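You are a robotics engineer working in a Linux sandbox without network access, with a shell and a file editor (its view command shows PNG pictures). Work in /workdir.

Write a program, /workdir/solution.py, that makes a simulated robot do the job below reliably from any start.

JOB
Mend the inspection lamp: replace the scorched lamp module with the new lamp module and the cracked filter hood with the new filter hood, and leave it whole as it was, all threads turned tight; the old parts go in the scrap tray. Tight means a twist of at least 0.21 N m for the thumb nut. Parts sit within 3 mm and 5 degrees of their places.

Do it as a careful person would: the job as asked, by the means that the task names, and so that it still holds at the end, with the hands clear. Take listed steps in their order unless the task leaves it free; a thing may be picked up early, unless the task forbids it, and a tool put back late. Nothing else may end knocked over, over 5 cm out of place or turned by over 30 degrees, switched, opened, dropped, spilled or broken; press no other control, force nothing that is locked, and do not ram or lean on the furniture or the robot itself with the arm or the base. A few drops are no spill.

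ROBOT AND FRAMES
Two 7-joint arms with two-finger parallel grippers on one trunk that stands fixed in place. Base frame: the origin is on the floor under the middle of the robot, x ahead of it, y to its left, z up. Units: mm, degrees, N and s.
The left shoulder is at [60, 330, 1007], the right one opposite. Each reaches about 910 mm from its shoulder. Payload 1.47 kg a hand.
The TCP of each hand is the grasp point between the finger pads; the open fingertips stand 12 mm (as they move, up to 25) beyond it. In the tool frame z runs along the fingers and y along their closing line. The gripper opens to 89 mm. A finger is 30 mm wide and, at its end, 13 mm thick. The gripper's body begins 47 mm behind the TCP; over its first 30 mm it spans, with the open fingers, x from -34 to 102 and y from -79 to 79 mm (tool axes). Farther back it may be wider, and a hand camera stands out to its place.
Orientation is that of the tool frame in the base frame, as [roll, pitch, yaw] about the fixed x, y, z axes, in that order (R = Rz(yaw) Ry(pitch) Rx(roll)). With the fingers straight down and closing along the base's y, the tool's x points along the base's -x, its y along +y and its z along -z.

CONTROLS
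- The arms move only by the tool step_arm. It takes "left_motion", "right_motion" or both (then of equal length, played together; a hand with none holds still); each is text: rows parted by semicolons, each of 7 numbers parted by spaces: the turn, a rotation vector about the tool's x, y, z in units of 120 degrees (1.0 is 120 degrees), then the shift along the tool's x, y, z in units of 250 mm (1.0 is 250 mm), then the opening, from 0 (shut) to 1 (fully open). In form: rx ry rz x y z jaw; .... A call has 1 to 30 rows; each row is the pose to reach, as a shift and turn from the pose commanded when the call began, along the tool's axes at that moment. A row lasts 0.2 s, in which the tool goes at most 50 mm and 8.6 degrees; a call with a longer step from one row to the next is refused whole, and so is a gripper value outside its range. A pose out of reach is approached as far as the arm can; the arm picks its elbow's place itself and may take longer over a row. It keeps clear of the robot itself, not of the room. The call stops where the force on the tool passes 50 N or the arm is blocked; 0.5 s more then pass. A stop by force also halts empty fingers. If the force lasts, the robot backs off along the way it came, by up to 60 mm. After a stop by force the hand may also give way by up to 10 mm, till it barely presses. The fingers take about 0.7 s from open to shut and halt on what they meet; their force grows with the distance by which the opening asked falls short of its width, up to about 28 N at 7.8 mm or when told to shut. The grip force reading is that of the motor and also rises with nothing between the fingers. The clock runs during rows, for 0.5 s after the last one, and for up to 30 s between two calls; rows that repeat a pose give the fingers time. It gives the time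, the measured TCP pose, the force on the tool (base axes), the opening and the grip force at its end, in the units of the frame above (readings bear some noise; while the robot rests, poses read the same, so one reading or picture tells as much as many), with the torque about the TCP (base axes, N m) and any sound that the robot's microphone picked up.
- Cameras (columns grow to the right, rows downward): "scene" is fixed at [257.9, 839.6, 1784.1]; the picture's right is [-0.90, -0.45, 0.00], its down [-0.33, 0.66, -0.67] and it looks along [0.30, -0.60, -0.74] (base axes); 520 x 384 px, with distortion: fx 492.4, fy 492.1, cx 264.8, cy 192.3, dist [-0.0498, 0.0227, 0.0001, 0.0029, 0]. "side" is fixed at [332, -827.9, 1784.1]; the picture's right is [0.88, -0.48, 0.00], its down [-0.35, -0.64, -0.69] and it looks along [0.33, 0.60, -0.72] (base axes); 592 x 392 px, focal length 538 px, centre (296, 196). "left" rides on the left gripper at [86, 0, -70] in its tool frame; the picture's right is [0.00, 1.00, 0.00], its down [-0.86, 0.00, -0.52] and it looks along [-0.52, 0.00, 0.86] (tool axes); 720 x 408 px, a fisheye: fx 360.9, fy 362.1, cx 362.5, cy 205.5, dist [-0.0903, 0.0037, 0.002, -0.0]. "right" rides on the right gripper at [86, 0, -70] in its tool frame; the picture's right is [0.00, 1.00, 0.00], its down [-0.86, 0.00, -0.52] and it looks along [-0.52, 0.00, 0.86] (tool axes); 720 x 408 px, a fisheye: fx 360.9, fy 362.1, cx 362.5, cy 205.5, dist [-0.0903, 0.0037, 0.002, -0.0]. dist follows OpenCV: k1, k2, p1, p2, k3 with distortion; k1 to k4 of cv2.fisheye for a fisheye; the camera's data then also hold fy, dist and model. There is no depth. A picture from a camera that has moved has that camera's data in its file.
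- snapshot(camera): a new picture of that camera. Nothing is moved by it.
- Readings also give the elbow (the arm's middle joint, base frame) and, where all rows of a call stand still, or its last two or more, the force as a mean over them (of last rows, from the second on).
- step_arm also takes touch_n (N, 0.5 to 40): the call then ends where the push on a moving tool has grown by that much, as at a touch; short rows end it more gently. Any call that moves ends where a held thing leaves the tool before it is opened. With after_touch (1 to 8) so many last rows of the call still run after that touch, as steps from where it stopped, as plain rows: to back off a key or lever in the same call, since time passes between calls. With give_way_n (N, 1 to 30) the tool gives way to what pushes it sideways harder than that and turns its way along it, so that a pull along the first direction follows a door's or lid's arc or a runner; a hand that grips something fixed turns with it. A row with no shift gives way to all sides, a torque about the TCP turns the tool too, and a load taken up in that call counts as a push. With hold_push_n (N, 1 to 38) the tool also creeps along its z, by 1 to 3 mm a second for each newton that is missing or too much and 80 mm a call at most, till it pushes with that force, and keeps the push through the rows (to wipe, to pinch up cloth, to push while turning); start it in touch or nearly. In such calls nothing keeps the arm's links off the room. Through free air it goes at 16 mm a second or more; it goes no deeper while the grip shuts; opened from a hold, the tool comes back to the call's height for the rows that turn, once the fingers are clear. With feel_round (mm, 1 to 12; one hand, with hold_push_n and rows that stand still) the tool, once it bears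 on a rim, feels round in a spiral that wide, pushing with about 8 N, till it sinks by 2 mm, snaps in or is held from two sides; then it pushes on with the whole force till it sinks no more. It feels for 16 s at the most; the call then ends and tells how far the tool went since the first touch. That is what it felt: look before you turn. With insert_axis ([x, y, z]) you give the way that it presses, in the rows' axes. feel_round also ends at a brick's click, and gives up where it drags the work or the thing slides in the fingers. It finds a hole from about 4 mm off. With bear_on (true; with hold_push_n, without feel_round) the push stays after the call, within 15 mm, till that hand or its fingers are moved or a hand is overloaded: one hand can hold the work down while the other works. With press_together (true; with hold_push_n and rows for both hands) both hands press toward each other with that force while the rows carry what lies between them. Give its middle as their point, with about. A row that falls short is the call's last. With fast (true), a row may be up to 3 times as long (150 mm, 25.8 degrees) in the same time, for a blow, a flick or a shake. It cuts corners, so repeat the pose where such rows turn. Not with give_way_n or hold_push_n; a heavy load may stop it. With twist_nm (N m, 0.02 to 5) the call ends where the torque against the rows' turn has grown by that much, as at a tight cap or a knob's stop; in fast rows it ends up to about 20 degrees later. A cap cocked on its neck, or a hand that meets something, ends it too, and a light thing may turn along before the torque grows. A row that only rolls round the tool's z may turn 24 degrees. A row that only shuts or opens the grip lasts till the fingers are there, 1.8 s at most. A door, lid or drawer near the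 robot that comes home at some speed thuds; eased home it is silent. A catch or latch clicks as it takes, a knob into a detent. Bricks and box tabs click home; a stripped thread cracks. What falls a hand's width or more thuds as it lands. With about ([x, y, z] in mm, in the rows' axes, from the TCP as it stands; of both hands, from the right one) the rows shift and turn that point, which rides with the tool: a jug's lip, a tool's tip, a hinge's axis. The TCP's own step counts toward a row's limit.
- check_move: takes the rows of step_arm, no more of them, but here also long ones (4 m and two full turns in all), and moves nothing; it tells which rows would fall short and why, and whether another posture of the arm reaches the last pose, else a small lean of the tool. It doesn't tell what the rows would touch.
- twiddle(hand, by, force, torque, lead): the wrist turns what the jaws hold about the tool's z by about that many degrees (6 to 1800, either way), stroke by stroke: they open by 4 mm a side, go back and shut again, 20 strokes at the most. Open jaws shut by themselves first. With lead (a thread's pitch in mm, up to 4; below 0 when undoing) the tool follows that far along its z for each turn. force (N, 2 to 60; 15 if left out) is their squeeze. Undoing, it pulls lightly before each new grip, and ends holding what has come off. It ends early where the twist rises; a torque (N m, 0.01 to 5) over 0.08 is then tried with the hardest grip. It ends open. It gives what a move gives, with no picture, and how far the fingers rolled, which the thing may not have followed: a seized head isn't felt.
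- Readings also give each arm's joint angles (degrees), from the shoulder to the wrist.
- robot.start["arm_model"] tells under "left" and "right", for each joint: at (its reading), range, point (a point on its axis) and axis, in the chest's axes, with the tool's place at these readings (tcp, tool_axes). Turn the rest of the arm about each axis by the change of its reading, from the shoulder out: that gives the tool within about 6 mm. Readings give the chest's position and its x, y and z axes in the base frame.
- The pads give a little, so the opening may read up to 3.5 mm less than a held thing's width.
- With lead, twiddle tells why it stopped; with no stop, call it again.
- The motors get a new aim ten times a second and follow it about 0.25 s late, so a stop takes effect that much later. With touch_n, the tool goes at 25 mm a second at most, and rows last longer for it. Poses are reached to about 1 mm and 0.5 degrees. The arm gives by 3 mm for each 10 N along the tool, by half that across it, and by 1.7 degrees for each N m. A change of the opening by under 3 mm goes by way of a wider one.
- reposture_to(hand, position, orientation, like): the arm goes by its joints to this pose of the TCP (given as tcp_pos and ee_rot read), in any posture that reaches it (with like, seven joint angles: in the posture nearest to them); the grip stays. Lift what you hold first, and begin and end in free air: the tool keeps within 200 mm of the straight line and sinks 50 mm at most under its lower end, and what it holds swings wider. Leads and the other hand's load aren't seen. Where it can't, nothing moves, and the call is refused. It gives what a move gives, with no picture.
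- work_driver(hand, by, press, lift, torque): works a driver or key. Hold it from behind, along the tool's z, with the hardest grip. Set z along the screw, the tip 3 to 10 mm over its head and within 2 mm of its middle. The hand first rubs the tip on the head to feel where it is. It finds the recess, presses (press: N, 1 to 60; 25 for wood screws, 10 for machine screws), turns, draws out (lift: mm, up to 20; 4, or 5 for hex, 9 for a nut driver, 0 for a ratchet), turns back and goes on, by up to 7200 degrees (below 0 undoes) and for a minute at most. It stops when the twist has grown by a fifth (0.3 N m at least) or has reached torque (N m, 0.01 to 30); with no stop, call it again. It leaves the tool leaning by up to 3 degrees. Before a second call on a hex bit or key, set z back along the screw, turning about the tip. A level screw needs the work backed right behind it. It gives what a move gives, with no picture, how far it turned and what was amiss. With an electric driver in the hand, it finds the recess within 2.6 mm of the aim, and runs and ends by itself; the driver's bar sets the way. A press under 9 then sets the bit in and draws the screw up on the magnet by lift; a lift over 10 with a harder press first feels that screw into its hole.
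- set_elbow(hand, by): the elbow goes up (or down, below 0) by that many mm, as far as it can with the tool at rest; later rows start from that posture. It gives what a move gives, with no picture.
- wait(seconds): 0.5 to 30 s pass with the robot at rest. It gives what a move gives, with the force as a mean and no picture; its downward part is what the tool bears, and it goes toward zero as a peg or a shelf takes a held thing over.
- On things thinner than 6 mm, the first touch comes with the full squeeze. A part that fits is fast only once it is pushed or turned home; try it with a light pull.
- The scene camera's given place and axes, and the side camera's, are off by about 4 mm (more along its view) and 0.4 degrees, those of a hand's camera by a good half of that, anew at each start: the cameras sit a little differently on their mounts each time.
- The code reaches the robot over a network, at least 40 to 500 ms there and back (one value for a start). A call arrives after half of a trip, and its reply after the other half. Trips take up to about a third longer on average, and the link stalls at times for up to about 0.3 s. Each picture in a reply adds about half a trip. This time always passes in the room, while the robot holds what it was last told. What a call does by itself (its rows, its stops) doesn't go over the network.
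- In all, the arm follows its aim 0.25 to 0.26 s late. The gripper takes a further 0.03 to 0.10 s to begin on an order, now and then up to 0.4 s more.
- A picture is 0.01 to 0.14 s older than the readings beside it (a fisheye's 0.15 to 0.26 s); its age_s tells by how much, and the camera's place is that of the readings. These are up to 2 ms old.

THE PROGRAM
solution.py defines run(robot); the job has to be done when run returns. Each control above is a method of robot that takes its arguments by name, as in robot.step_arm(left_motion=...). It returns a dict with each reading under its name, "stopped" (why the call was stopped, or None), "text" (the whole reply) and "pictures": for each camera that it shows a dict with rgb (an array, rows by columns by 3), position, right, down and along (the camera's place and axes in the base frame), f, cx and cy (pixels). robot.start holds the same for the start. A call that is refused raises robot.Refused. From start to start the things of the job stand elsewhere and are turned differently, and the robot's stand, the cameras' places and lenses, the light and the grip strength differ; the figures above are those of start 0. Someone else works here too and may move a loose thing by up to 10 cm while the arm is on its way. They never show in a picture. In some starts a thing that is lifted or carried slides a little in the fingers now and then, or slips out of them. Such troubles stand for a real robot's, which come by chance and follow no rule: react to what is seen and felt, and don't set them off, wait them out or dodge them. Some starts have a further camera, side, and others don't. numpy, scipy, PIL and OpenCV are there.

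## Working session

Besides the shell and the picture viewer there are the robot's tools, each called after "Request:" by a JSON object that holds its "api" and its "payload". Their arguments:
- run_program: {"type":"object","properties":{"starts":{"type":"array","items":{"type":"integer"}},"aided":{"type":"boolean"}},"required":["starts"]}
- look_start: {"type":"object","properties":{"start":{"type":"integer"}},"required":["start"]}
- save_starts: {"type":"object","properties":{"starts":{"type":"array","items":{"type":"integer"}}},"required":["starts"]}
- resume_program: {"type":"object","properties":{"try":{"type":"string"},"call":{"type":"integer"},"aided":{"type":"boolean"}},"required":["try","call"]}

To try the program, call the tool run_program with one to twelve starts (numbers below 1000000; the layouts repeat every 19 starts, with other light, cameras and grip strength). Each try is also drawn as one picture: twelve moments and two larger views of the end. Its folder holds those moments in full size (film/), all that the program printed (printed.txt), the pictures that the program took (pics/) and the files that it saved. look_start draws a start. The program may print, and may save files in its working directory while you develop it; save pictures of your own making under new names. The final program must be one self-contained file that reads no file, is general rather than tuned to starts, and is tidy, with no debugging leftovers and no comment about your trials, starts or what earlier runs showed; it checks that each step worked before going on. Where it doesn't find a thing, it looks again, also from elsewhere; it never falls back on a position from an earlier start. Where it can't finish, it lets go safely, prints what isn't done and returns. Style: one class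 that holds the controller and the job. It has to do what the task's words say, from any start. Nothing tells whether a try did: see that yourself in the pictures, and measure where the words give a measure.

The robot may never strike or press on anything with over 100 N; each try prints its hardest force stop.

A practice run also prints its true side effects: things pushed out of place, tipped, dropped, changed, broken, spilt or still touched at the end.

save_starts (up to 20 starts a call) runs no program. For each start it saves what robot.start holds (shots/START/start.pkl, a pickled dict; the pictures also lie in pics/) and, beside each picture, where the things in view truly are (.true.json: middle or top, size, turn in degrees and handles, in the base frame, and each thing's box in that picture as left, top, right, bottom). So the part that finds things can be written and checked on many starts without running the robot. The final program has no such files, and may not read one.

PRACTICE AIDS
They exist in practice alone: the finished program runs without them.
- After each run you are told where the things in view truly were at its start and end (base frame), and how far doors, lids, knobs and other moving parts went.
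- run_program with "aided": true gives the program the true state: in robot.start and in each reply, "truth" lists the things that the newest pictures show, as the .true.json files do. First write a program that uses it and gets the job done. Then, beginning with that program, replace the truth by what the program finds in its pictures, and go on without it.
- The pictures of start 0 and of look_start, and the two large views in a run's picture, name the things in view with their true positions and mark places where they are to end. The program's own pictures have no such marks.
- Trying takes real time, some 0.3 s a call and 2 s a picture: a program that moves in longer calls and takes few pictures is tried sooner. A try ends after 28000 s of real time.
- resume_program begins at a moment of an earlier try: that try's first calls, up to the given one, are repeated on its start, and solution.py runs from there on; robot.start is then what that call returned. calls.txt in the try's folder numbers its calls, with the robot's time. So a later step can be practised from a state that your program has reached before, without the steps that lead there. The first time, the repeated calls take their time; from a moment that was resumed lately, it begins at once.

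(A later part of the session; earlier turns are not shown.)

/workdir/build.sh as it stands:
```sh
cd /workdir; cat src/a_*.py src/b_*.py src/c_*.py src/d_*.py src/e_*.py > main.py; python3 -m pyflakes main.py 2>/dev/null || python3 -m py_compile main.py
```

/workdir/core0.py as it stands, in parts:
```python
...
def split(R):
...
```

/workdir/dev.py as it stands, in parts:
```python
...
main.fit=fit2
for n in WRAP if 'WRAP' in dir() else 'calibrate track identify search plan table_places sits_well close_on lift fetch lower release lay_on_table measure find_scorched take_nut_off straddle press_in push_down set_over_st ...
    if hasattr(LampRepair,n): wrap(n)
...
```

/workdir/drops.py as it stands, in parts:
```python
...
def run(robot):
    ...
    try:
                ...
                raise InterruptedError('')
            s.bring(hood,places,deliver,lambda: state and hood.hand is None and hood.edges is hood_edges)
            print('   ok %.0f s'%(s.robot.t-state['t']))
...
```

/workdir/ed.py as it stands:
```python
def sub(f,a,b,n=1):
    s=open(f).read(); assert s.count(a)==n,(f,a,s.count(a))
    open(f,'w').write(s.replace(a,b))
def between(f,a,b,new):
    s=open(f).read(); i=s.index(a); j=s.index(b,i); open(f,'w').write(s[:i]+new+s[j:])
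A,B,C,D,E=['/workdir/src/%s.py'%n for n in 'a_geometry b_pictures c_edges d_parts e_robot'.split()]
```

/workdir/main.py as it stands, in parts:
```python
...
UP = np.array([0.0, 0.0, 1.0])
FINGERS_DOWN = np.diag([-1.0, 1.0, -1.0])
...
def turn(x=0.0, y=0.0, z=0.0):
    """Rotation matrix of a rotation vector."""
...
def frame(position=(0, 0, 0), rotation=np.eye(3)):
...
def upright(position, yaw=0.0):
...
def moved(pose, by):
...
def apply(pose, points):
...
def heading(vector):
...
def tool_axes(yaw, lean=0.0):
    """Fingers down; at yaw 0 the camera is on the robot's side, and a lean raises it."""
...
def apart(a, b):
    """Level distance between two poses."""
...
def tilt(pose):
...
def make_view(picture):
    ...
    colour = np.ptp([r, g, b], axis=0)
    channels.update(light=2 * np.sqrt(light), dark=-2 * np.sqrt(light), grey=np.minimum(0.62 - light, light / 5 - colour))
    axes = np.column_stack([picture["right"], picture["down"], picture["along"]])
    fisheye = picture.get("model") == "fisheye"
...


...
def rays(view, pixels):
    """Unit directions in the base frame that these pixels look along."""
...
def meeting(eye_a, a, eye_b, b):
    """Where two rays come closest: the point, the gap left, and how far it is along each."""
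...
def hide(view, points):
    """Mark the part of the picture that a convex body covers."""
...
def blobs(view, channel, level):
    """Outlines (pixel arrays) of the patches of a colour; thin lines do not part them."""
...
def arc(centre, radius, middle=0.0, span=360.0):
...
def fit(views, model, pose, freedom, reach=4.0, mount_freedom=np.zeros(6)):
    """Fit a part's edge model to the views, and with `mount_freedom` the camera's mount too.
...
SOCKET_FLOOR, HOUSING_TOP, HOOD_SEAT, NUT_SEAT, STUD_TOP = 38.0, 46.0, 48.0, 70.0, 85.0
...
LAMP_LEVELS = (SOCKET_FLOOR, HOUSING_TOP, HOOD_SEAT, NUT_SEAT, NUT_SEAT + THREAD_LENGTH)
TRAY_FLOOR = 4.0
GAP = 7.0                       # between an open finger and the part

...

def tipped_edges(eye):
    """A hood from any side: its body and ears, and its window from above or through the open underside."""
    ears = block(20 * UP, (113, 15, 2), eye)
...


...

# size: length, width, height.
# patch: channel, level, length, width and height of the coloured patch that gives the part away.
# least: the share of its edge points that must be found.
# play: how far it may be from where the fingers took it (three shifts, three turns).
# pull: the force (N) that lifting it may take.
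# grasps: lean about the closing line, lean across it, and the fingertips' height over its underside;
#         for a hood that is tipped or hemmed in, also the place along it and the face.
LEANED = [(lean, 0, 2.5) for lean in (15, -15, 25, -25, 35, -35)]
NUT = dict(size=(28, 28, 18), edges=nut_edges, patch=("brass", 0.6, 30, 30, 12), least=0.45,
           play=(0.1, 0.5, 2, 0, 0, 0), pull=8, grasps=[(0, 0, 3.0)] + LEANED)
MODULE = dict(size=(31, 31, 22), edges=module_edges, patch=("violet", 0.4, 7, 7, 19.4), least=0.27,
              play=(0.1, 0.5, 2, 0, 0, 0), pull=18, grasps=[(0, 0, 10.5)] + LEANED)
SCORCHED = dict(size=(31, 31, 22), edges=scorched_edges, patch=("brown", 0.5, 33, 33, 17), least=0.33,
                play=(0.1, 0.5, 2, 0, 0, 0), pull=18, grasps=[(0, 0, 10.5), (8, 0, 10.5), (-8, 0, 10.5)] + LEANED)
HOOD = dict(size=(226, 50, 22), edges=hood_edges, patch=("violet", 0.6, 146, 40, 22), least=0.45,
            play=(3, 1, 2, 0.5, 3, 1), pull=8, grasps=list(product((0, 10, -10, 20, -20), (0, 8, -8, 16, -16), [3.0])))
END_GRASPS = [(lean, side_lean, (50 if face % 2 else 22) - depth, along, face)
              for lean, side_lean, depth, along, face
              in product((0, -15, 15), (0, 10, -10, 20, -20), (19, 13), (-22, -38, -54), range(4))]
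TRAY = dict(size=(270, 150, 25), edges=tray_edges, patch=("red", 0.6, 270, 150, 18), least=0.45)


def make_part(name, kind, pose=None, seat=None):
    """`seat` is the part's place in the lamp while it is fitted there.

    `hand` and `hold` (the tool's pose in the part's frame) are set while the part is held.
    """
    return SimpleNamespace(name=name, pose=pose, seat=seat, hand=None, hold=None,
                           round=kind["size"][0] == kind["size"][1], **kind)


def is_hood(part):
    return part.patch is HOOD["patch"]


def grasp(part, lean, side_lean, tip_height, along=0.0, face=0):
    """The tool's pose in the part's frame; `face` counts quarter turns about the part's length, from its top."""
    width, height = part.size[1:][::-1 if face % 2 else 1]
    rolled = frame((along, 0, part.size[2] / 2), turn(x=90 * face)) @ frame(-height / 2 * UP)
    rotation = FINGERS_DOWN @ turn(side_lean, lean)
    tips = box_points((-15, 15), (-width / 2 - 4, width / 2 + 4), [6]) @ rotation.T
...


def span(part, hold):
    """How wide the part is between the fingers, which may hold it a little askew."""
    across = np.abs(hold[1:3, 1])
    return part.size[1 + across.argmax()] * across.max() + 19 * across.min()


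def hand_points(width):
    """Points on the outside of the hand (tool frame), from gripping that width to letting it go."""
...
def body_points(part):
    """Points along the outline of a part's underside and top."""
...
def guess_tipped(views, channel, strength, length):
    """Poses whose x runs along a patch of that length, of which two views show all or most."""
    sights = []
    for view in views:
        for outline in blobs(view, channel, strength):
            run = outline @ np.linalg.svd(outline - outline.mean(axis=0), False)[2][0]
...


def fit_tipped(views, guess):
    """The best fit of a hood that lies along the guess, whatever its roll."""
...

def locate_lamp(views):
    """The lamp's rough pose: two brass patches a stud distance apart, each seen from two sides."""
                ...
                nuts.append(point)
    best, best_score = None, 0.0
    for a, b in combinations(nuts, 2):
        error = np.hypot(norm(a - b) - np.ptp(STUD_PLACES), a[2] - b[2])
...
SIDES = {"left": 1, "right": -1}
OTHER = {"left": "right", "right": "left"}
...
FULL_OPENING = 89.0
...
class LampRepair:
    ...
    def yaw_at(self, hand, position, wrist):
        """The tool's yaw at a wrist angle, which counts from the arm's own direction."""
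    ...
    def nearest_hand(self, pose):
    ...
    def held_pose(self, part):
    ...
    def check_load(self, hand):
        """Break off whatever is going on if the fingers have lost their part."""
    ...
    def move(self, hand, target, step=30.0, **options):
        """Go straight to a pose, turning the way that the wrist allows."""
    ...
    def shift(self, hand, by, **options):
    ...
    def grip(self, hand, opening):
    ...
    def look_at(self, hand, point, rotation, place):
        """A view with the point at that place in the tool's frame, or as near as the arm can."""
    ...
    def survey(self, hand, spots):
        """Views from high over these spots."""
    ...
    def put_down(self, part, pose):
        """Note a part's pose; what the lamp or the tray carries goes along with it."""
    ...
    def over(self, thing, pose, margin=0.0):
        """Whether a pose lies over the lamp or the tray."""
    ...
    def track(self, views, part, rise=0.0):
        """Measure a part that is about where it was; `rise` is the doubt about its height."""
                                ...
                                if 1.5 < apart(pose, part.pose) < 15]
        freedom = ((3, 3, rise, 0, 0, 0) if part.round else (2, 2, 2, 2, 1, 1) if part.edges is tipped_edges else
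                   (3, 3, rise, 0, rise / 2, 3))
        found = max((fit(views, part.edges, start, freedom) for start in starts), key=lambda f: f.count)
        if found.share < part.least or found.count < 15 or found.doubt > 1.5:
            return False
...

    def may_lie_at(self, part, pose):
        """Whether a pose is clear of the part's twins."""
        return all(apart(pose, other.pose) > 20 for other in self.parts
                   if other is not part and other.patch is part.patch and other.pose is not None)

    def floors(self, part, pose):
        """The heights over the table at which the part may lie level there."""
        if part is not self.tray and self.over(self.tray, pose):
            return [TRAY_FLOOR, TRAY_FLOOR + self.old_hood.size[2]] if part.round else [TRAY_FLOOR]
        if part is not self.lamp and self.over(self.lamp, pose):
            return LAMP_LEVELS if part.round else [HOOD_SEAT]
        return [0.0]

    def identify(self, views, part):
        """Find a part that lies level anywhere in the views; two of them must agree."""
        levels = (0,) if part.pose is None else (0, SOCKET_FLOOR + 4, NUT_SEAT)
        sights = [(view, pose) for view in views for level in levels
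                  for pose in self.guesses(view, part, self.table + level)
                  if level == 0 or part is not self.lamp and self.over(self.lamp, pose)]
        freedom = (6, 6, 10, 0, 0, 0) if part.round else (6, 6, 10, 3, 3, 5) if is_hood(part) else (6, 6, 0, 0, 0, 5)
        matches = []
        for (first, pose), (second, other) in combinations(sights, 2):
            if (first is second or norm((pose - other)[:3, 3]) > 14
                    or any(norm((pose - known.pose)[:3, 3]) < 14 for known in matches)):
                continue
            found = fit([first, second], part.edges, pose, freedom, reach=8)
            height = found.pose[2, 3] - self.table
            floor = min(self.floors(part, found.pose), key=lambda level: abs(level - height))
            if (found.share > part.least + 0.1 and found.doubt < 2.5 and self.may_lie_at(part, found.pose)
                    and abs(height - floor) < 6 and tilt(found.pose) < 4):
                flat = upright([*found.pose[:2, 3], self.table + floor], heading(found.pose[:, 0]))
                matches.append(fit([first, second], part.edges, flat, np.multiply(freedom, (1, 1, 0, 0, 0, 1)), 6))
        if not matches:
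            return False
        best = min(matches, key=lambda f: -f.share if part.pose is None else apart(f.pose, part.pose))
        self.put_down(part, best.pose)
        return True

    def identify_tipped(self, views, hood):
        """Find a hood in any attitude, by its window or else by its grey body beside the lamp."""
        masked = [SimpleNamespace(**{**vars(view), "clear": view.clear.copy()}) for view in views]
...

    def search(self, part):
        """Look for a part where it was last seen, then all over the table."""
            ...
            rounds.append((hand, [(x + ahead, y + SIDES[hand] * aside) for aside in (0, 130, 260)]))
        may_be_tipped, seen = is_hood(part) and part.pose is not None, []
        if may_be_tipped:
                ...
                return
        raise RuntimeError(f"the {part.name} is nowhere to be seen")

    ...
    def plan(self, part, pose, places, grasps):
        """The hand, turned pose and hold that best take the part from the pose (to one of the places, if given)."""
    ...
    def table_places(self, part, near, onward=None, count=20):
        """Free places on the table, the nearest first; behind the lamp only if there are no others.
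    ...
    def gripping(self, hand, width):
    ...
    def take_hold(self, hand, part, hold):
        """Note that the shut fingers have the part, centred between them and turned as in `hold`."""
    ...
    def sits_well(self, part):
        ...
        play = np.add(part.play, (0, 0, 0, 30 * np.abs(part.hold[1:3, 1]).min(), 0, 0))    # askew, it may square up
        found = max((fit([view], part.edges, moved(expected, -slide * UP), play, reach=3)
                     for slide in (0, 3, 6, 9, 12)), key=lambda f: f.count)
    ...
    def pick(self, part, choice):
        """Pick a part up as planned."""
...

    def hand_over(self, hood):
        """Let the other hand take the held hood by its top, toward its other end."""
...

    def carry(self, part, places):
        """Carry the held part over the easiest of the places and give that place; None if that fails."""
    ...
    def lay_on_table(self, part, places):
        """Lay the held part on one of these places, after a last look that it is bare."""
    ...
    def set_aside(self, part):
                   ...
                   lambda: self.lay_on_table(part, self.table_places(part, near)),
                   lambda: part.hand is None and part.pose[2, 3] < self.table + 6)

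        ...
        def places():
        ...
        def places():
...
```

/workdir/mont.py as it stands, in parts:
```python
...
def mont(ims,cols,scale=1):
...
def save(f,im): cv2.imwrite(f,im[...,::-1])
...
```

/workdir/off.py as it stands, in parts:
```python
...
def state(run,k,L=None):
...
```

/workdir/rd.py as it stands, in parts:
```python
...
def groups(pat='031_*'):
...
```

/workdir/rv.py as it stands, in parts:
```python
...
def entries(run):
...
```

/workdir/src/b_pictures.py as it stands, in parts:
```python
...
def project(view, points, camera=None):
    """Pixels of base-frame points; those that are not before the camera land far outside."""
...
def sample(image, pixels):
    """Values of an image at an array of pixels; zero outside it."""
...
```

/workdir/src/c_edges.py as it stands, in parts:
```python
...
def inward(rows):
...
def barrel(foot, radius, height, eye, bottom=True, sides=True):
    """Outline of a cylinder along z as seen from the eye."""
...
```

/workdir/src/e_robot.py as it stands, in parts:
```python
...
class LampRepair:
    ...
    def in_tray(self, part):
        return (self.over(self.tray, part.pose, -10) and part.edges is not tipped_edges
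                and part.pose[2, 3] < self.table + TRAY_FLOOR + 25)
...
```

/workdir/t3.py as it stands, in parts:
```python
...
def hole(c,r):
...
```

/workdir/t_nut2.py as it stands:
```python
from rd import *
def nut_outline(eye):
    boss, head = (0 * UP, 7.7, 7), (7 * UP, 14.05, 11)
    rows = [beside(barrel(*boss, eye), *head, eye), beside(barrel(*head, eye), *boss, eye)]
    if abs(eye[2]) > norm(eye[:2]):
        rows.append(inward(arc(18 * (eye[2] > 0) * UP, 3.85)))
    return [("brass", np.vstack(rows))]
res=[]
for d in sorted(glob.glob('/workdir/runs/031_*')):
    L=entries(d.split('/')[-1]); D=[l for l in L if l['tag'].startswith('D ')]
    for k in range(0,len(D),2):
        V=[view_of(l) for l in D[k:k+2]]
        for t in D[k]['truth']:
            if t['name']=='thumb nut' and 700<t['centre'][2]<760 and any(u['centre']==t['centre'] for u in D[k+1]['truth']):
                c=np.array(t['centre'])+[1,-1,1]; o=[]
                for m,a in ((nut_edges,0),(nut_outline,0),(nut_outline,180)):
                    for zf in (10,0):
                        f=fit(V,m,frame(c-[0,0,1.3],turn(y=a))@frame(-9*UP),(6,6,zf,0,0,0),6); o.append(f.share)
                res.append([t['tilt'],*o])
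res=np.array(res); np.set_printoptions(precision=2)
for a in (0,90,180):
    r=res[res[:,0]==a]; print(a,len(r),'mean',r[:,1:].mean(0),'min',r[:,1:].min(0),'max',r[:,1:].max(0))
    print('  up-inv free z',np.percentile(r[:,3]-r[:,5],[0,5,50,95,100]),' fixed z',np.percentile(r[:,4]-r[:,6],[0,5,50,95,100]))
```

```bash
cd /workdir && python3 - <<'E'
from ed import *
sub(B,'''    channels.update(light=2 * np.sqrt(light), dark=-2 * np.sqrt(light), grey=np.minimum(0.62 - light, light / 5 - colour))
''','''    around = cv2.medianBlur(np.clip(100 * light, 1, 255).astype(np.uint8), 91) / np.float32(100)
    channels.update(light=2 * np.sqrt(light), dark=-2 * np.sqrt(light), white=(light - colour) / around - 1,
                    grey=np.minimum(0.62 - light, light / 5 - colour))
''')
sub(D,'''def tipped_edges(eye):
''','''def nut_outline(eye):
    """A nut from any side: its boss, its head and, if one face is turned to the eye, its hole."""
    boss, head = (0 * UP, 7.7, BOSS_HEIGHT), (BOSS_HEIGHT * UP, 14.05, 18 - BOSS_HEIGHT)
    rows = [beside(barrel(*boss, eye), *head, eye), beside(barrel(*head, eye), *boss, eye)]
    if abs(eye[2]) > norm(eye[:2]):
        rows.append(inward(arc(18 * (eye[2] > 0) * UP, 3.85)))
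    return [("brass", np.vstack(rows))]


def module_outline(eye):
    """A sound module from any side; from below, only its flat foot stands out."""
    if eye[2] < -norm(eye[:2]):
        return [("light", arc(0 * UP, 15.4))]
    return [("either", barrel(0 * UP, 15.4, 22, eye))]


def scorched_outline(eye):
    return [("brown", barrel(0 * UP, 15.4, 22, eye))]


def hood_outline(eye):
''')
sub(D,'''TRAY_FLOOR = 4.0
''','''TRAY_FLOOR, BOSS_HEIGHT = 4.0, 7.0
''')
between(D,'def fit_tipped','def locate_lamp','''def fit_tipped(views, outline, starts, freedom):
    """The best fit of a part's outline from these starting poses."""
    for reach in (10, 5):
        fits = sorted((fit(views, outline, start, freedom, reach) for start in starts), key=lambda f: -f.share)
        starts = [found.pose for found in fits[:4]]
    return fits[0]


def small_patches(views, channel, strength):
    """The middles of the patches of about a nut's size that are seen from two sides."""
    sights = []
    for view in views:
        for outline in blobs(view, channel, strength):
            (column, row), radius = cv2.minEnclosingCircle(outline.astype(np.float32))
            middle, rim = rays(view, [(column, row), (column, row + radius + 0.5)])
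            sights.append((view.camera[:3, 3], middle, 15.5 / norm(rim - middle)))
    points = []
    for (eye_a, a, far_a), (eye_b, b, far_b) in combinations(sights, 2):
        if norm(eye_a - eye_b) > 60 and a @ b < 0.99:
            point, gap, s, t = meeting(eye_a, a, eye_b, b)
            if gap < 8 + 0.012 * max(s, t) and 0.7 < s / far_a < 1.4 and 0.7 < t / far_b < 1.4:
                points.append(point)
    return points


''')
between(D,'''    sights = []
    for view in views:
        for outline in blobs(view, "brass", 0.6):''','''    best, best_score = None, 0.0''','')
sub(D,'for a, b in combinations(nuts, 2):','for a, b in combinations(small_patches(views, "brass", 0.6), 2):')
sub(D,'tipped_edges','hood_outline',open(D).read().count('tipped_edges'))
E
sed -i 's/tipped_edges/hood_outline/g' src/e_robot.py; bash build.sh
cat > t_fall.py <<'E'
from rd import *
import time
K={'thumb nut':(nut_outline,'brass',0.6,9),'new module':(module_outline,'white',0.05,11),'scorched module':(scorched_outline,'brown',0.5,11)}
ims=[]
for run,name,t,D,C in groups():
    m,ch,st,h=K[name]; c=np.array(t['centre']); V=[view_of(l) for l in D]; o=[]
    for n in (2,4):
        P=[p for p in small_patches(V[:n],ch,st) if -5<p[2]-740<100]
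        o.append('%d/%d'%(sum(norm(p-c)<15 for p in P),len(P)))
    if name=='new module': ims+= [np.dstack([np.clip(v.channels['white']*500+128*(v.channels['white']>st),0,255)]*3).astype(np.uint8) for v in V[:3]]
    P=[p for p in P if norm(p-c)<15]; g=P[0] if P else c+[3,3,3]
    VC=[view_of(l) for l in C[:3]]; t0=time.process_time(); r=[]
    for att in ([(0,0)],[(180,0)],list(product((90,),range(0,360,30))),list(product((50,),range(0,360,30)))):
        f=fit_tipped(VC,m,[frame(g,turn(z=y)@turn(y=a))@frame(-h*UP) for a,y in att],(5,5,5,*[(0,0),(12,12)][len(att)>1],0)); r.append(f)
    b=max(r,key=lambda f:f.share)
    print(run[4:],name[:8],t['tilt'],o,'guess',g-c,' '.join('%.2f/%d'%(f.share,tilt(f.pose)) for f in r),'err',apply(b.pose,h*UP)-c,'%.1fs'%(time.process_time()-t0))
save('v/t.png',mont(ims,3,0.6))
E
python3 t_fall.py
```

```text
start10 new modu 90 ['0/4', '0/17'] guess [3. 3. 3.] 0.36/0 0.35/180 0.70/89 0.69/90 err [ 0.5 -0.7  0.1] 1.1s
start10 thumb nu 180 ['0/1', '1/11'] guess [ 1.2 -0.6 -5.3] 0.61/0 0.77/180 0.59/75 0.60/12 err [0.3 0.3 0.9] 1.3s
start11 thumb nu 180 ['1/2', '6/12'] guess [ 1.2  0.5 -1.6] 0.64/0 0.76/180 0.65/145 0.60/17 err [0.5 0.9 1. ] 1.3s
start11 scorched 180 ['1/2', '6/7'] guess [ 1.4 -0.2  3.7] 0.93/0 0.93/180 0.43/70 0.47/39 err [ 0.5  0.1 -0.4] 1.1s
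start16 new modu 90 ['1/6', '6/32'] guess [0.5 0.4 8.3] 0.27/0 0.30/180 0.70/90 0.41/75 err [-0.5  0.3  0.4] 1.1s
start16 thumb nu 90 ['1/2', '5/16'] guess [-3.2 -1.3  0.2] 0.31/0 0.33/180 0.76/91 0.48/54 err [-0.1  0.  -0.3] 1.3s
start16 thumb nu 180 ['1/3', '6/12'] guess [ 0.7  0.7 -3.3] 0.62/0 0.73/180 0.63/79 0.65/11 err [-0.3  0.5  0.4] 1.3s
start16 scorched 180 ['1/1', '6/6'] guess [0.6 1.3 4.4] 0.94/0 0.93/180 0.44/65 0.43/40 err [0.3 1.1 0.3] 1.1s
start2 new modu 180 ['0/3', '0/18'] guess [3. 3. 3.] 0.83/0 0.76/180 0.34/100 0.75/3 err [ 0.5 -0.7  0.2] 1.1s
start2 thumb nu 180 ['1/3', '5/12'] guess [ -0.2  -3.  -13.1] 0.65/0 0.71/180 0.64/121 0.59/19 err [-0.1 -0.4  0.9] 1.3s
start2 thumb nu 180 ['1/1', '6/7'] guess [-1.7 -0.9  0.4] 0.55/0 0.69/180 0.60/76 0.62/12 err [-1.  -0.7  1.2] 1.4s
start2 scorched 180 ['1/1', '6/7'] guess [-0.9 -1.2  3.7] 0.86/0 0.86/180 0.40/101 0.81/2 err [-0.2 -0.8  0.1] 1.2s
start3 new modu 180 ['0/2', '0/13'] guess [3. 3. 3.] 0.76/0 0.69/180 0.33/84 0.74/4 err [ 0.2 -0.2  0.4] 1.1s
start3 thumb nu 180 ['1/3', '5/14'] guess [-1. -1. -0.] 0.60/0 0.74/180 0.57/112 0.64/13 err [-0.5 -0.7  0.5] 1.3s
start3 thumb nu 180 ['1/3', '6/17'] guess [ 0.1  0.2 -0.5] 0.55/0 0.72/180 0.63/72 0.59/13 err [0.7 0.6 0.7] 1.2s
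start3 scorched 180 ['1/1', '6/6'] guess [ 0.5 -0.9  3.2] 0.87/0 0.87/180 0.46/109 0.47/69 err [-0.2 -0.2 -0.2] 1.2s
start8 new modu 180 ['0/4', '0/26'] guess [3. 3. 3.] 0.77/0 0.75/180 0.32/90 0.78/4 err [-0.5 -0.6  0.4] 1.1s
start8 scorched 180 ['1/2', '6/8'] guess [-1.2 -1.3  3.8] 0.92/0 0.92/180 0.40/71 0.81/2 err [-0.1 -0.6  0.4] 1.2s
```

View /workdir/v/t.png

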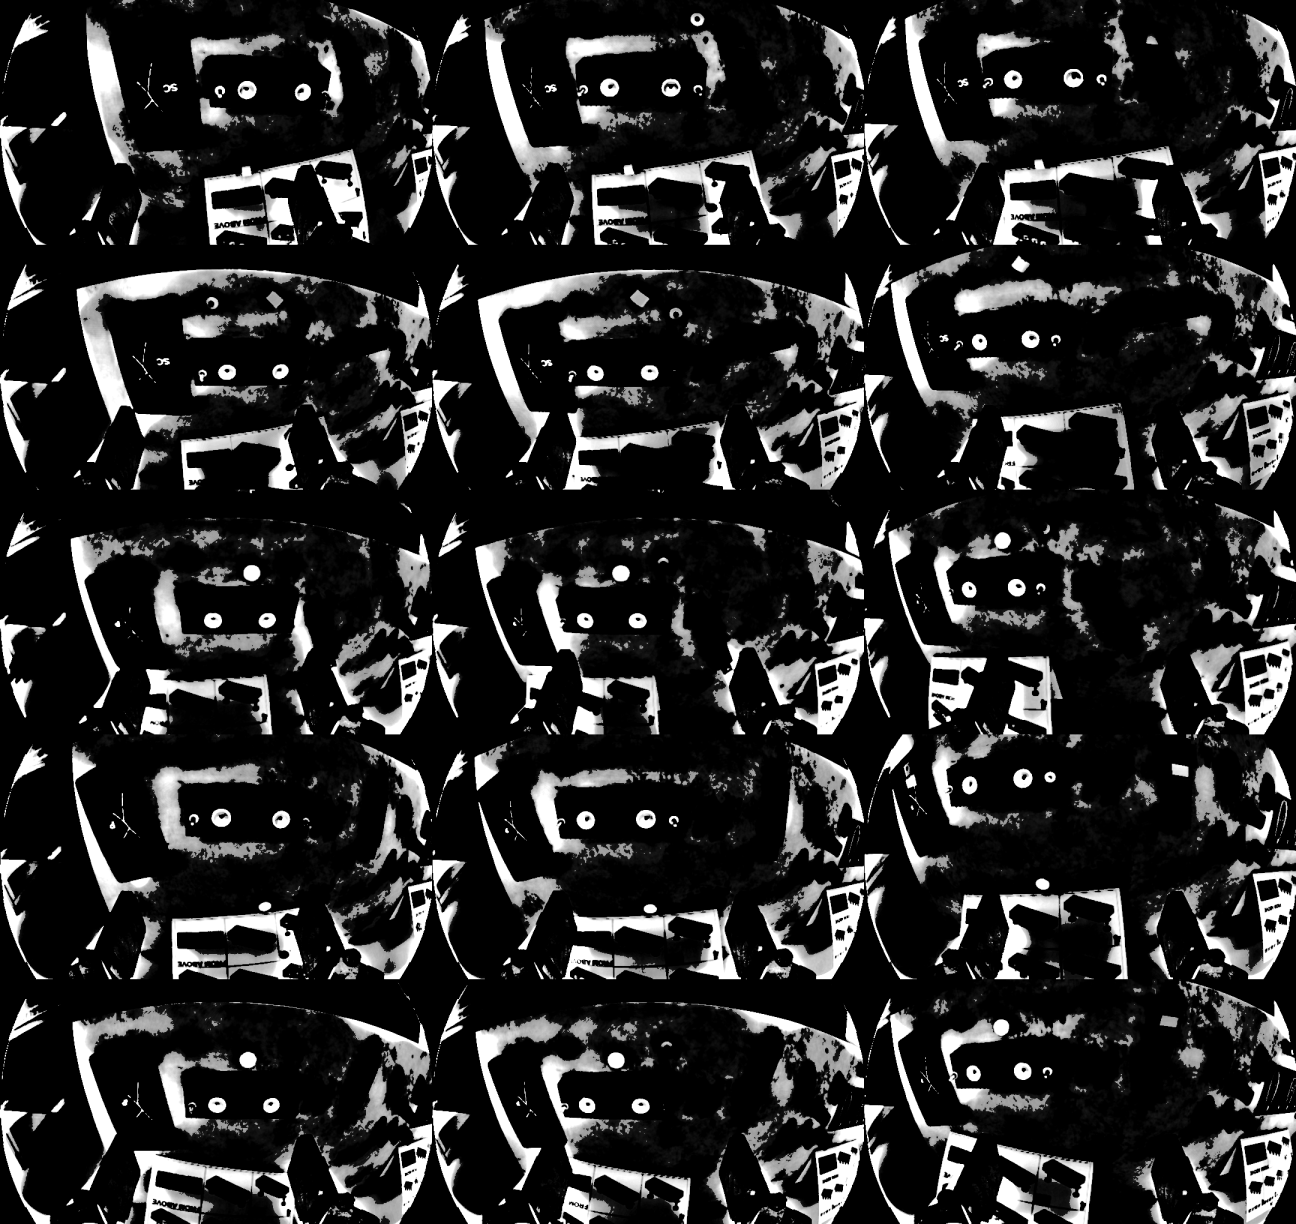

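```bash
cd /workdir && python3 - <<'E'
from ed import *
sub(B,'''    around = cv2.medianBlur(np.clip(100 * light, 1, 255).astype(np.uint8), 91) / np.float32(100)
    channels.update(light=2 * np.sqrt(light), dark=-2 * np.sqrt(light), white=(light - colour) / around - 1,
''','''    around = np.maximum(cv2.morphologyEx(light, cv2.MORPH_OPEN, np.ones((45, 45), np.uint8)), 0.6)
    channels.update(light=2 * np.sqrt(light), dark=-2 * np.sqrt(light), white=light / around - 1,
''')
E
bash build.sh
cat > t_fall2.py <<'E'
from rd import *
ims=[]
for run,name,t,D,C in groups():
    if name!='new module': continue
    c=np.array(t['centre']); V=[view_of(l) for l in D]; o=[]
    for st in (0.12,0.16,0.2,0.25,0.3):
      for n in (2,4):
        P=[p for p in small_patches(V[:n],'white',st) if -5<p[2]-740<100]
        o.append('%d/%d'%(sum(norm(p-c)<18 for p in P),len(P)))
    print(run,t['tilt'],o)
    ims+= [np.dstack([np.clip(v.channels['white']*300+128*(v.channels['white']>.2),0,255)]*3).astype(np.uint8) for v in V[:3]]
save('v/t.png',mont(ims,3,0.5))
for d in sorted(glob.glob('/workdir/runs/031_*')):
    L=entries(d.split('/')[-1]); seen={}
    for k,l in enumerate(L):
        if l['tool'][2,3]>880 and l['tool'][2,3]<900:
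            for t in l['truth']:
                if t['name']=='thumb nut' and t['centre'][2]<752 and t['tilt']==0 and norm(l['tool'][:2,3]-t['centre'][:2])<60: seen.setdefault(tuple(np.round(np.array(t['centre'][:2])/3)),[]).append((l,t))
    for g in seen.values():
        if len(g)<2: continue
        V=[view_of(l) for l,t in g[:3]]; c=np.array(g[0][1]['centre'])+[1,1,-3]; r=[]
        for att in ([(0,0)],[(180,0)],list(product((90,),range(0,360,30))),list(product((50,),range(0,360,30)))):
            f=fit_tipped(V,nut_outline,[frame(c,turn(z=y)@turn(y=a))@frame(-9*UP) for a,y in att],(5,5,5,*[(0,0),(12,12)][len(att)>1],0)); r.append(f)
        print(d[-7:],len(V),' '.join('%.2f/%d/%.0f'%(f.share,tilt(f.pose),apply(f.pose,9*UP)[2]) for f in r))
E
python3 t_fall2.py
```

```text
031_start10 90 ['0/0', '0/1', '0/0', '0/0', '0/3', '0/9', '0/1', '0/7', '0/2', '0/11']
031_start16 90 ['0/3', '0/15', '0/5', '0/20', '0/5', '0/26', '0/4', '0/28', '1/4', '3/30']
031_start2 180 ['0/1', '0/9', '0/3', '0/14', '0/2', '0/13', '0/2', '0/12', '0/2', '1/13']
031_start3 180 ['0/0', '0/2', '0/0', '0/2', '0/0', '0/2', '0/0', '0/3', '0/1', '0/8']
031_start8 180 ['0/2', '0/12', '0/2', '0/12', '1/3', '1/16', '1/3', '3/19', '1/3', '6/20']
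start10 2 0.89/0/748 0.67/180/755 0.74/113/755 0.88/4/749
start10 3 0.87/0/749 0.67/180/756 0.58/82/753 0.86/3/749
start11 2 0.85/0/745 0.70/180/752 0.87/72/748 0.76/21/745
start11 3 0.59/0/748 0.46/180/754 0.49/76/750 0.50/19/745
start16 2 0.90/0/745 0.67/180/752 0.86/72/744 0.88/23/738
start16 2 0.82/0/746 0.61/180/753 0.78/72/749 0.72/25/747
_start2 2 0.89/0/746 0.67/180/753 0.92/73/746 0.85/23/739
_start2 2 0.78/0/747 0.63/180/754 0.84/73/748 0.85/5/748
_start3 2 0.92/0/748 0.70/180/755 0.86/73/750 0.78/23/747
_start3 2 0.89/0/747 0.70/180/753 0.77/74/749 0.89/4/747
_start8 2 0.90/0/746 0.71/180/754 0.87/71/746 0.82/23/739
_start8 2 0.84/0/749 0.61/180/755 0.82/75/751 0.69/25/749
```

View /workdir/v/t.png

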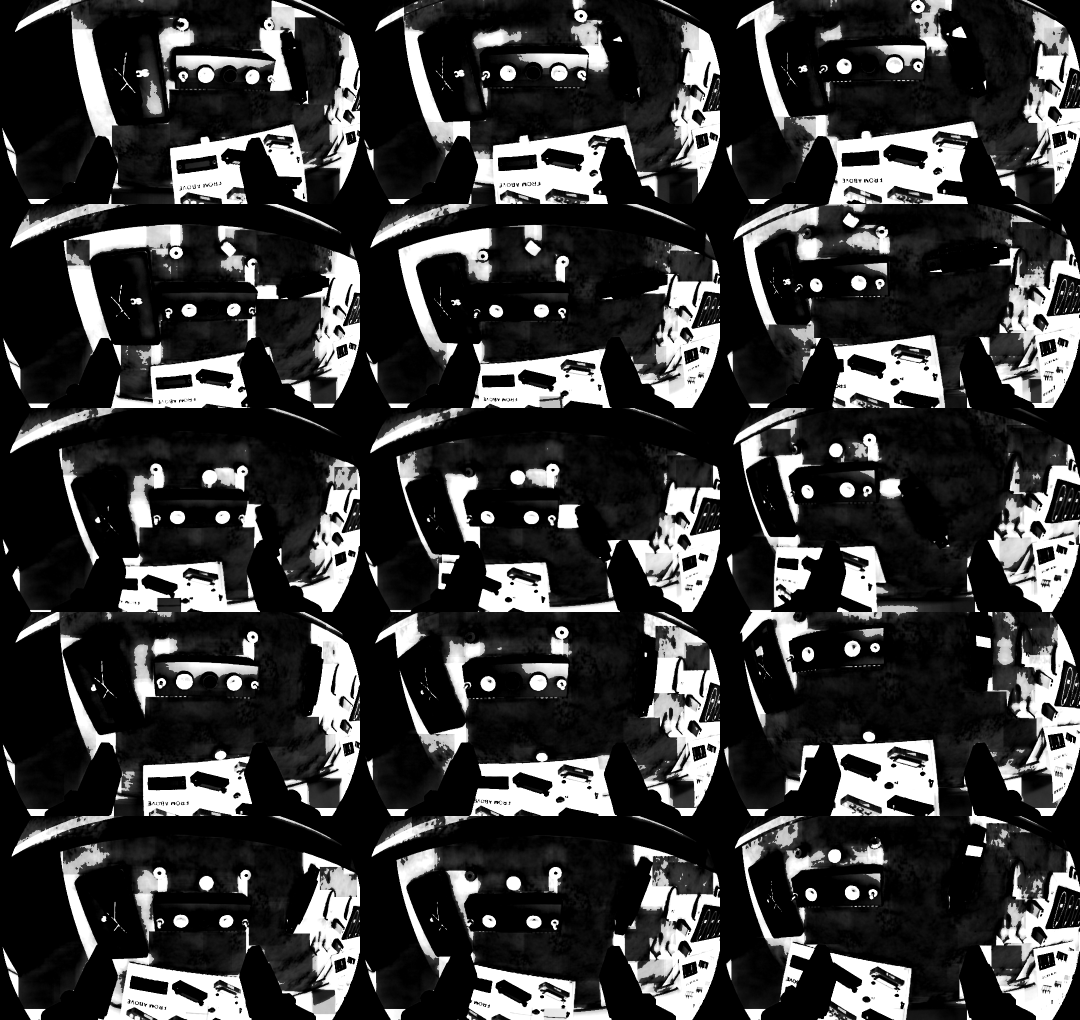

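```bash
cd /workdir && cp src_029/b_pictures.py src/b_pictures.py && bash build.sh
cat > t_fall2.py <<'E'
from rd import *
for run,name,t,D,C in groups():
    if name!='new module': continue
    c=np.array(t['centre']); V=[view_of(l) for l in D]; o=[]
    for st in (2.05,2.1,2.2,2.3,2.4,2.5):
      for n in (2,4):
        P=[p for p in small_patches(V[:n],'light',st) if -5<p[2]-740<100]
        o.append('%d/%d'%(sum(norm(p-c)<18 for p in P),len(P)))
    print(run,t['tilt'],o,[round(float(sample(v.channels['light'],project(v,[c+[0,0,11]]))[0]),2) for v in V])
    P=np.array([p for st in (2.1,2.2,2.3,2.4) for p in small_patches(V,'light',st) if 0<p[2]-740<30]); print((P-c).round().astype(int).tolist())
E
python3 t_fall2.py
```

```text
031_start10 90 ['0/3', '0/13', '0/3', '0/12', '0/3', '0/13', '1/3', '2/12', '1/3', '3/13', '0/0', '0/0'] [2.55, 2.48, 2.44, 2.57]
[[-202, -165, -14], [-339, 131, -7], [-339, 129, -3], [-2, -1, 14], [-2, -1, 13], [0, -1, 11], [-3, -1, 13]]
031_start16 90 ['0/2', '0/16', '0/2', '1/14', '1/3', '5/20', '0/0', '1/8', '0/0', '0/0', '0/0', '0/0'] [2.33, 2.29, 2.22, 2.44]
[[160, -119, -15], [13, -114, -1], [-1, 0, 8], [-1, 0, 9], [-1, 0, 9], [-1, -2, 13], [0, 1, 8], [162, -119, -14]]
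031_start2 180 ['1/3', '3/16', '1/3', '6/22', '1/4', '6/25', '1/3', '6/21', '1/1', '6/8', '0/0', '1/1'] [2.52, 2.49, 2.47, 2.53]
[[1, -1, 11], [1, -1, 11], [1, -1, 9], [-13, -122, -7], [1, -1, 11], [1, -1, 10], [-15, 79, 8], [-15, 79, 6], [1, -1, 10], [-15, 78, 7], [0, -1, 10], [1, -1, 11], [1, 0, 8], [-16, 79, 7], [-15, 79, 7], [-15, 80, 3], [191, 538, -8], [1, -1, 9], [1, -1, 10], [-15, 79, 7], [-15, 79, 6], [1, -1, 10], [-15, 78, 7], [0, -1, 10], [1, -1, 11], [1, -1, 9], [1, -1, 10], [1, -1, 9], [-15, 78, 6], [-15, 78, 5], [1, -1, 11], [-15, 78, 5], [1, -1, 11], [1, -1, 11], [1, -1, 10], [1, -1, 10], [1, -1, 10], [-12, 79, -5], [1, -1, 10]]
031_start3 180 ['0/2', '0/13', '0/3', '0/13', '1/4', '3/16', '1/4', '5/18', '1/4', '5/20', '0/1', '0/3'] [2.54, 2.48, 2.42, 2.56]
[[-341, 40, 7], [2, 0, 8], [0, 0, 10], [-340, 41, 5], [-2, 0, 12], [0, 0, 11], [-1, 0, 13], [-338, 41, 1], [-1, 0, 12], [1, 0, 9], [0, -1, 11], [2, 0, 8], [-1, 0, 10], [-3, 0, 13], [1, 0, 9], [0, 0, 9]]
031_start8 180 ['1/3', '3/18', '1/4', '6/21', '1/4', '6/20', '1/3', '6/19', '1/1', '3/7', '0/0', '0/0'] [2.46, 2.46, 2.33, 2.52]
[[-1, -1, 9], [0, -1, 9], [-1, -1, 11], [-24, 93, 8], [-21, -105, -3], [0, -2, 7], [-1, -1, 10], [104, -94, -10], [0, -1, 11], [-1, -1, 11], [0, -1, 10], [-1, -1, 10], [-24, 93, 6], [0, -1, 9], [-1, -1, 11], [0, -1, 11], [-1, -1, 9], [0, -1, 9], [-1, -1, 10], [1, -2, 6], [-1, -1, 10], [103, -95, -8], [0, -1, 10], [-1, -1, 11], [-1, -1, 10], [-1, -1, 11]]
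```

```bash
cd /workdir && python3 - <<'E'
from ed import *
between(D,'# size: length','def grasp(','''# size: length, width, height.
# edges, outline: its edge model when it lies level, and in any attitude.
# patch: channel, level, length, width and height of the coloured patch that gives the part away.
# least: the share of its edge points that must be found.
# play: how far it may be from where the fingers took it (three shifts, three turns).
# pull: the force (N) that lifting it may take.
# grasps: lean about the closing line, lean across it, and the fingertips' height over its underside.
# rescues: grasps for when it is tipped or hemmed in; for a hood also with the place along it and the face.
# tints, rests, foot: a round part's channels and levels when it has fallen, its tilts at rest, its width below.
LEANED = [(lean, 0, 2.5) for lean in (15, -15, 25, -25, 35, -35)]
NUT = dict(size=(28, 28, 18), edges=nut_edges, outline=nut_outline, patch=("brass", 0.6, 30, 30, 12), least=0.45,
           play=(0.1, 0.5, 2, 0, 0, 0), pull=8, grasps=[(0, 0, 3.0)] + LEANED,
           rescues=[(180, 0, 5.5), (-90, 0, -24.5), (35, 0, 2.5)],
           tints=[("brass", 0.6)], rests=(0, 50, 90, 180), foot=15.4)
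MODULE = dict(size=(31, 31, 22), edges=module_edges, outline=module_outline, patch=("violet", 0.4, 7, 7, 19.4),
              least=0.27, play=(0.1, 0.5, 2, 0, 0, 0), pull=18, grasps=[(0, 0, 10.5)] + LEANED,
              rescues=[(180, 0, 7.5), (-90, 0, -22.5)],
              tints=[("light", level) for level in (2.1, 2.2, 2.3, 2.4)], rests=(90, 180), foot=31)
SCORCHED = dict(MODULE, edges=scorched_edges, outline=scorched_outline, patch=("brown", 0.5, 33, 33, 17), least=0.33,
                grasps=[(0, 0, 10.5), (8, 0, 10.5), (-8, 0, 10.5)] + LEANED, tints=[("brown", 0.5)])
HOOD = dict(size=(226, 50, 22), edges=hood_edges, outline=hood_outline, patch=("violet", 0.6, 146, 40, 22), least=0.45,
            play=(3, 1, 2, 0.5, 3, 1), pull=8, grasps=list(product((0, 10, -10, 20, -20), (0, 8, -8, 16, -16), [3.0])),
            rescues=[(lean, side_lean, (50 if face % 2 else 22) - depth, along, face)
                     for lean, side_lean, depth, along, face
                     in product((0, -15, 15), (0, 10, -10, 20, -20), (19, 13), (-22, -38, -54), range(4))])
TRAY = dict(size=(270, 150, 25), edges=tray_edges, patch=("red", 0.6, 270, 150, 18), least=0.45)


def make_part(name, kind, pose=None, seat=None):
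    """`seat` is the part's place in the lamp while it is fitted there.

    `hand` and `hold` (the tool's pose in the part's frame) are set while the part is held.
    """
    return SimpleNamespace(name=name, kind=kind, pose=pose, seat=seat, hand=None, hold=None, tipped=False,
                           round=kind["size"][0] == kind["size"][1], **kind)


def edge_model(part):
    return part.outline if part.tipped else part.edges


def from_above(hold):
    return hold[2, 2] < -0.7


''')
sub(D,'''    across = np.abs(hold[1:3, 1])
''','''    if part.round and not from_above(hold):
        return part.foot
    across = np.abs(hold[1:3, 1])
''')
sub(E,'''        return (self.over(self.tray, part.pose, -10) and part.edges is not hood_outline
''','''        return (self.over(self.tray, part.pose, -10) and (part.round or not part.tipped)
''')
between(E,'''        freedom = ((3, 3, rise, 0, 0, 0) if part.round''','''        if found.share < part.least or found.count''','''        freedom = ((2, 2, 2, 2, 1, 1) if part.tipped and tilt(part.pose) < 175 else
                   (3, 3, rise, 0, 0, 0) if part.round else (3, 3, rise, 0, rise / 2, 3))
        found = max((fit(views, edge_model(part), start, freedom) for start in starts), key=lambda f: f.count)
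''')
between(E,'    def may_lie_at','    def search(','''    def may_lie_at(self, part, pose):
        """Whether a pose is clear of the other parts of that shape."""
        return all(norm((pose - other.pose)[:3, 3]) > 20 for other in self.parts
                   if other is not part and other.round == part.round and other.pose is not None)

    def laid_level(self, part, pose):
        """The nearest pose in which the part lies level on the table, in the tray or on the lamp."""
        floors = [0.0]
        if part is not self.tray and self.over(self.tray, pose):
            floors = [TRAY_FLOOR, TRAY_FLOOR + self.old_hood.size[2]] if part.round else [TRAY_FLOOR]
        elif part is not self.lamp and self.over(self.lamp, pose):
            floors = LAMP_LEVELS if part.round else [HOOD_SEAT]
        floor = min(floors, key=lambda level: abs(self.table + level - pose[2, 3]))
        return upright([*pose[:2, 3], self.table + floor], heading(pose[:, 0]))

    def identify(self, views, part):
        """Find a part that lies level anywhere in the views; two of them must agree."""
        levels = (0,) if part.pose is None else (0, SOCKET_FLOOR + 4, NUT_SEAT)
        sights = [(view, pose) for view in views for level in levels
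                  for pose in self.guesses(view, part, self.table + level)
                  if level == 0 or part is not self.lamp and self.over(self.lamp, pose)]
        freedom = ((6, 6, 10, 0, 0, 0) if part.round else (6, 6, 10, 3, 3, 5) if part.kind is HOOD else
                   (6, 6, 0, 0, 0, 5))
        matches = []
        for (first, pose), (second, other) in combinations(sights, 2):
            if (first is second or norm((pose - other)[:3, 3]) > 14
                    or any(norm((pose - known.pose)[:3, 3]) < 14 for known in matches)):
                continue
            found = fit([first, second], part.edges, pose, freedom, reach=8)
            flat = self.laid_level(part, found.pose)
            if (found.share > part.least + 0.1 and found.doubt < 2.5 and self.may_lie_at(part, flat)
                    and abs(flat[2, 3] - found.pose[2, 3]) < 6 and tilt(found.pose) < 4):
                matches.append(fit([first, second], part.edges, flat, np.multiply(freedom, (1, 1, 0, 0, 0, 1)), 6))
        if not matches:
            return False
        best = min(matches, key=lambda f: -f.share if part.pose is None else apart(f.pose, part.pose))
        self.put_down(part, best.pose)
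        return True

    def identify_tipped(self, views, hood):
        """Find a hood in any attitude, by its window or else by its grey body beside the lamp."""
        masked = [SimpleNamespace(**{**vars(view), "clear": view.clear.copy()}) for view in views]
        for view in masked:
            hide(view, apply(self.lamp.pose, body_points(self.lamp) * 1.05))
        rolls = [frame(rotation=turn(x=roll)) @ frame(-16 * UP) for roll in range(0, 360, 20)]
        for guesses in (guess_tipped(views, "violet", 0.6, 142), guess_tipped(masked, "grey", 0.0, 218)):
            guesses = [pose for pose in guesses if -10 < pose[2, 3] - self.table < 130
                       and apart(pose, hood.pose) < 400 and self.may_lie_at(hood, moved(pose, -16 * UP))]
            fits = [fit_tipped(sorted(views, key=lambda view: apart(view.camera, guess))[:6], hood.outline,
                               [guess @ roll for roll in rolls], (8, 8, 8, 15, 6, 6))
                    for guess in sorted(guesses, key=partial(apart, hood.pose))[:6]]
            fits = [found for found in fits if found.share > 0.55 and self.may_lie_at(hood, found.pose)]
            if fits:
                hood.pose, hood.tipped = max(fits, key=lambda f: f.share).pose, True
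                return True
        return False

    def examine(self, part, middle):
        """Look at a spot from three sides; true if the round part lies there, whichever way up."""
        hand = self.nearest_hand(frame(middle))
        views = [self.look_at(hand, middle, tool_axes(self.yaw_at(hand, middle, wrist)), (0, 0, 75))
                 for wrist in (30, 150, 270)]
        fits = []
        for rest in part.rests:
            yaws, swing = (range(0, 360, 30), 15) if rest % 180 else ([0], 0)
            starts = [frame(middle, turn(z=yaw) @ turn(y=rest)) @ frame(-part.size[2] / 2 * UP) for yaw in yaws]
            fits.append(fit_tipped(views, part.outline, starts, (5, 5, 5, swing, swing / 10, 0)))
        found = max(fits, key=lambda f: f.share)
        if found.share < 0.58:
            return False
        part.tipped = tilt(found.pose) > 20
        part.pose = found.pose if part.tipped else self.laid_level(part, found.pose)
        return True

    def identify_fallen(self, views, part):
        """Find a round part in any attitude: examine the nearest small patches of its colour."""
        spots = []
        points = [point for tint in part.tints for point in small_patches(views, *tint)]
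        for point in sorted(points, key=lambda point: apart(frame(point), part.pose)):
            if (-5 < point[2] - self.table < 100 and point[0] < self.bench_depth + 70
                    and self.may_lie_at(part, frame(point - 12 * UP)) and all(norm(point - p) > 20 for p in spots)):
                spots.append(point)
        return any(self.examine(part, spot) for spot in spots[:3])

''')
between(E,'''        may_be_tipped, seen =''','''        raise RuntimeError(f"the {part.name} is nowhere''','''        may_be_tipped, part.tipped, seen = "outline" in part.kind and part.pose is not None, False, []
        for hand, spots in rounds:
            views = self.survey(hand, spots)
            seen += views
            if part is not self.lamp and not self.track(views, self.lamp):
                self.identify(views, self.lamp)
            if self.identify(views, part):
                if part.kind is NUT:    # from afar, it looks alike either way up
                    self.examine(part, apply(part.pose, part.size[2] / 2 * UP))
                return
            if may_be_tipped and (self.identify_fallen(views, part) if part.round else
                                  len(seen) > 2 and self.identify_tipped(seen, part)):
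                return
''')
sub(E,"if ignoring.edges is hood_outline:","if ignoring.tipped:")
sub(E,"fit([view], part.edges, moved(expected","fit([view], edge_model(part), moved(expected")
sub(E,"if part.edges is hood_outline else UP","if part.tipped else UP")
between(E,'    def hand_over','    def carry(','''    def hand_over(self, part):
        """Let the other hand take the held part by its top; a hood toward its other end."""
        giver, taker, side = part.hand, OTHER[part.hand], SIDES[part.hand]
        along, tip_height = (0, part.size[2] / 2) if part.round else (part.hold[0, 3] + 74, 5.0)
        hold = upright((along, 0, 0), 180) @ grasp(part, 0, 0, tip_height)
        spot = (self.lamp.pose[0, 3] - 40, 0, self.table + 230)
        poses = [frame(spot, turn(z=yaw) @ turn(x=roll) @ turn(z=spin))
                 for yaw, roll, spin in product((0, 180), (-90, -45, 45, 90), (0, 90, 270) if part.round else [0])]
        pose = max(poses, key=lambda p: (p @ part.hold)[:3, 2] @ (0, -side, -1) + (p @ hold)[:3, 2] @ (0, side, -1))
        self.opening[taker] = FULL_OPENING
        self.shift(giver, 80 * UP, step=20)
        if not (self.move(giver, pose @ part.hold, step=20)
                and self.move(taker, self.held_pose(part) @ hold @ frame(-70 * UP))
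                and self.move(taker, self.held_pose(part) @ hold, step=5, touch_n=5)):
            raise RuntimeError(f"the hands cannot pass the {part.name} over")
        self.grip(taker, 0.0)
        self.check_load(giver)
        if not self.gripping(taker, part.size[1]):
            raise RuntimeError(f"the {taker} hand does not get hold of the {part.name}")
        part.pose = self.held_pose(part)
        self.take_hold(taker, part, hold)
        self.grip(giver, FULL_OPENING)
        self.move(giver, self.aim[giver] @ frame(-90 * UP), step=15)

    def set_upright(self, part):
        """Pick up a part that lies tipped, lay it on the table and see how it lies then."""
        near = part.pose
        if self.pick(part, self.plan(part, part.pose, None, part.rescues)):
            if not from_above(part.hold):
                self.hand_over(part)
            part.tipped = False
            self.lay_on_table(part, self.table_places(part, near))
            if part.round and not part.hand:
                self.search(part)

    def fetch(self, part, places):
        """Pick a part up so that it can go to one of the places; if no grasp does that, move it nearer."""
        if part.tipped:
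            self.set_upright(part)
            return False
        choice, stops = self.plan(part, part.pose, places, part.grasps), None
        if choice is None and places:
            halfway = frame((part.pose + places[0])[:3, 3] / 2)
            stops = self.table_places(part, halfway, places) or self.table_places(part, halfway)
            choice = self.plan(part, part.pose, stops, part.grasps) or self.plan(part, part.pose, stops, part.rescues)
        if self.pick(part, choice) and stops:
            self.lay_on_table(part, stops)
        return part.hand is not None

''')
sub(E,"lambda: part.hand is None and part.pose[2, 3] < self.table + 6)","lambda: part.hand is None and not part.tipped and part.pose[2, 3] < self.table + 6)")
E
bash build.sh; grep -n "is_hood\|hood_outline\|END_GRASPS" main.py
sed -i "s/identify_tipped hand_over'/identify_tipped hand_over examine identify_fallen'/" dev.py
sed -i "s/hood.edges is hood_edges/not hood.tipped/" drops.py
python3 - <<'E'
from off import *
L=entries('031_start3'); k=next(k for k,l in enumerate(L) if l['tag'].startswith('D ')); s=state('031_start3',k,L)
for part in (s.nuts[0],s.new_module):
    part.tipped=True
    for rest,z in ((180,part.size[2]/2),(90,part.size[1]/2),(49,13.5)):
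        if rest==49 and part is s.new_module: continue
        o=[]
        for yaw in range(0,360,45):
            part.pose=frame([420,200,s.table+z],turn(z=yaw)@turn(y=rest))@frame(-part.size[2]/2*UP)
            r=s.plan(part,part.pose,None,part.rescues)
            if r: T=r[1]@r[2]; o.append('%s %d/%.0f'%(r[0][0],tilt(T@frame(rotation=FINGERS_DOWN)),apply(T,hand_points(28))[:,2].min()-s.table))
            else: o.append(None)
        print(part.name,rest,o)
E
```

```text
383:def hood_outline(eye):
422:HOOD = dict(size=(226, 50, 22), edges=hood_edges, outline=hood_outline, patch=("violet", 0.6, 146, 40, 22), least=0.45,
thumb nut 180 ['r 0/12', 'r 0/12', 'r 0/12', 'r 0/12', 'r 0/12', 'r 0/12', 'r 0/12', 'r 0/12']
thumb nut 90 ['r 0/8', 'l 0/8', 'l 0/8', 'l 0/8', 'l 0/8', 'r 0/8', 'r 0/8', 'r 0/8']
thumb nut 49 ['l 14/9', 'l 14/9', 'r 14/9', 'r 14/9', 'r 14/9', 'l 14/9', 'l 14/9', 'l 14/9']
new module 180 ['r 0/14', 'r 0/14', 'r 0/14', 'r 0/14', 'r 0/14', 'r 0/14', 'r 0/14', 'r 0/14']
new module 90 [None, None, None, 'l 0/9', None, None, None, 'r 0/9']
```

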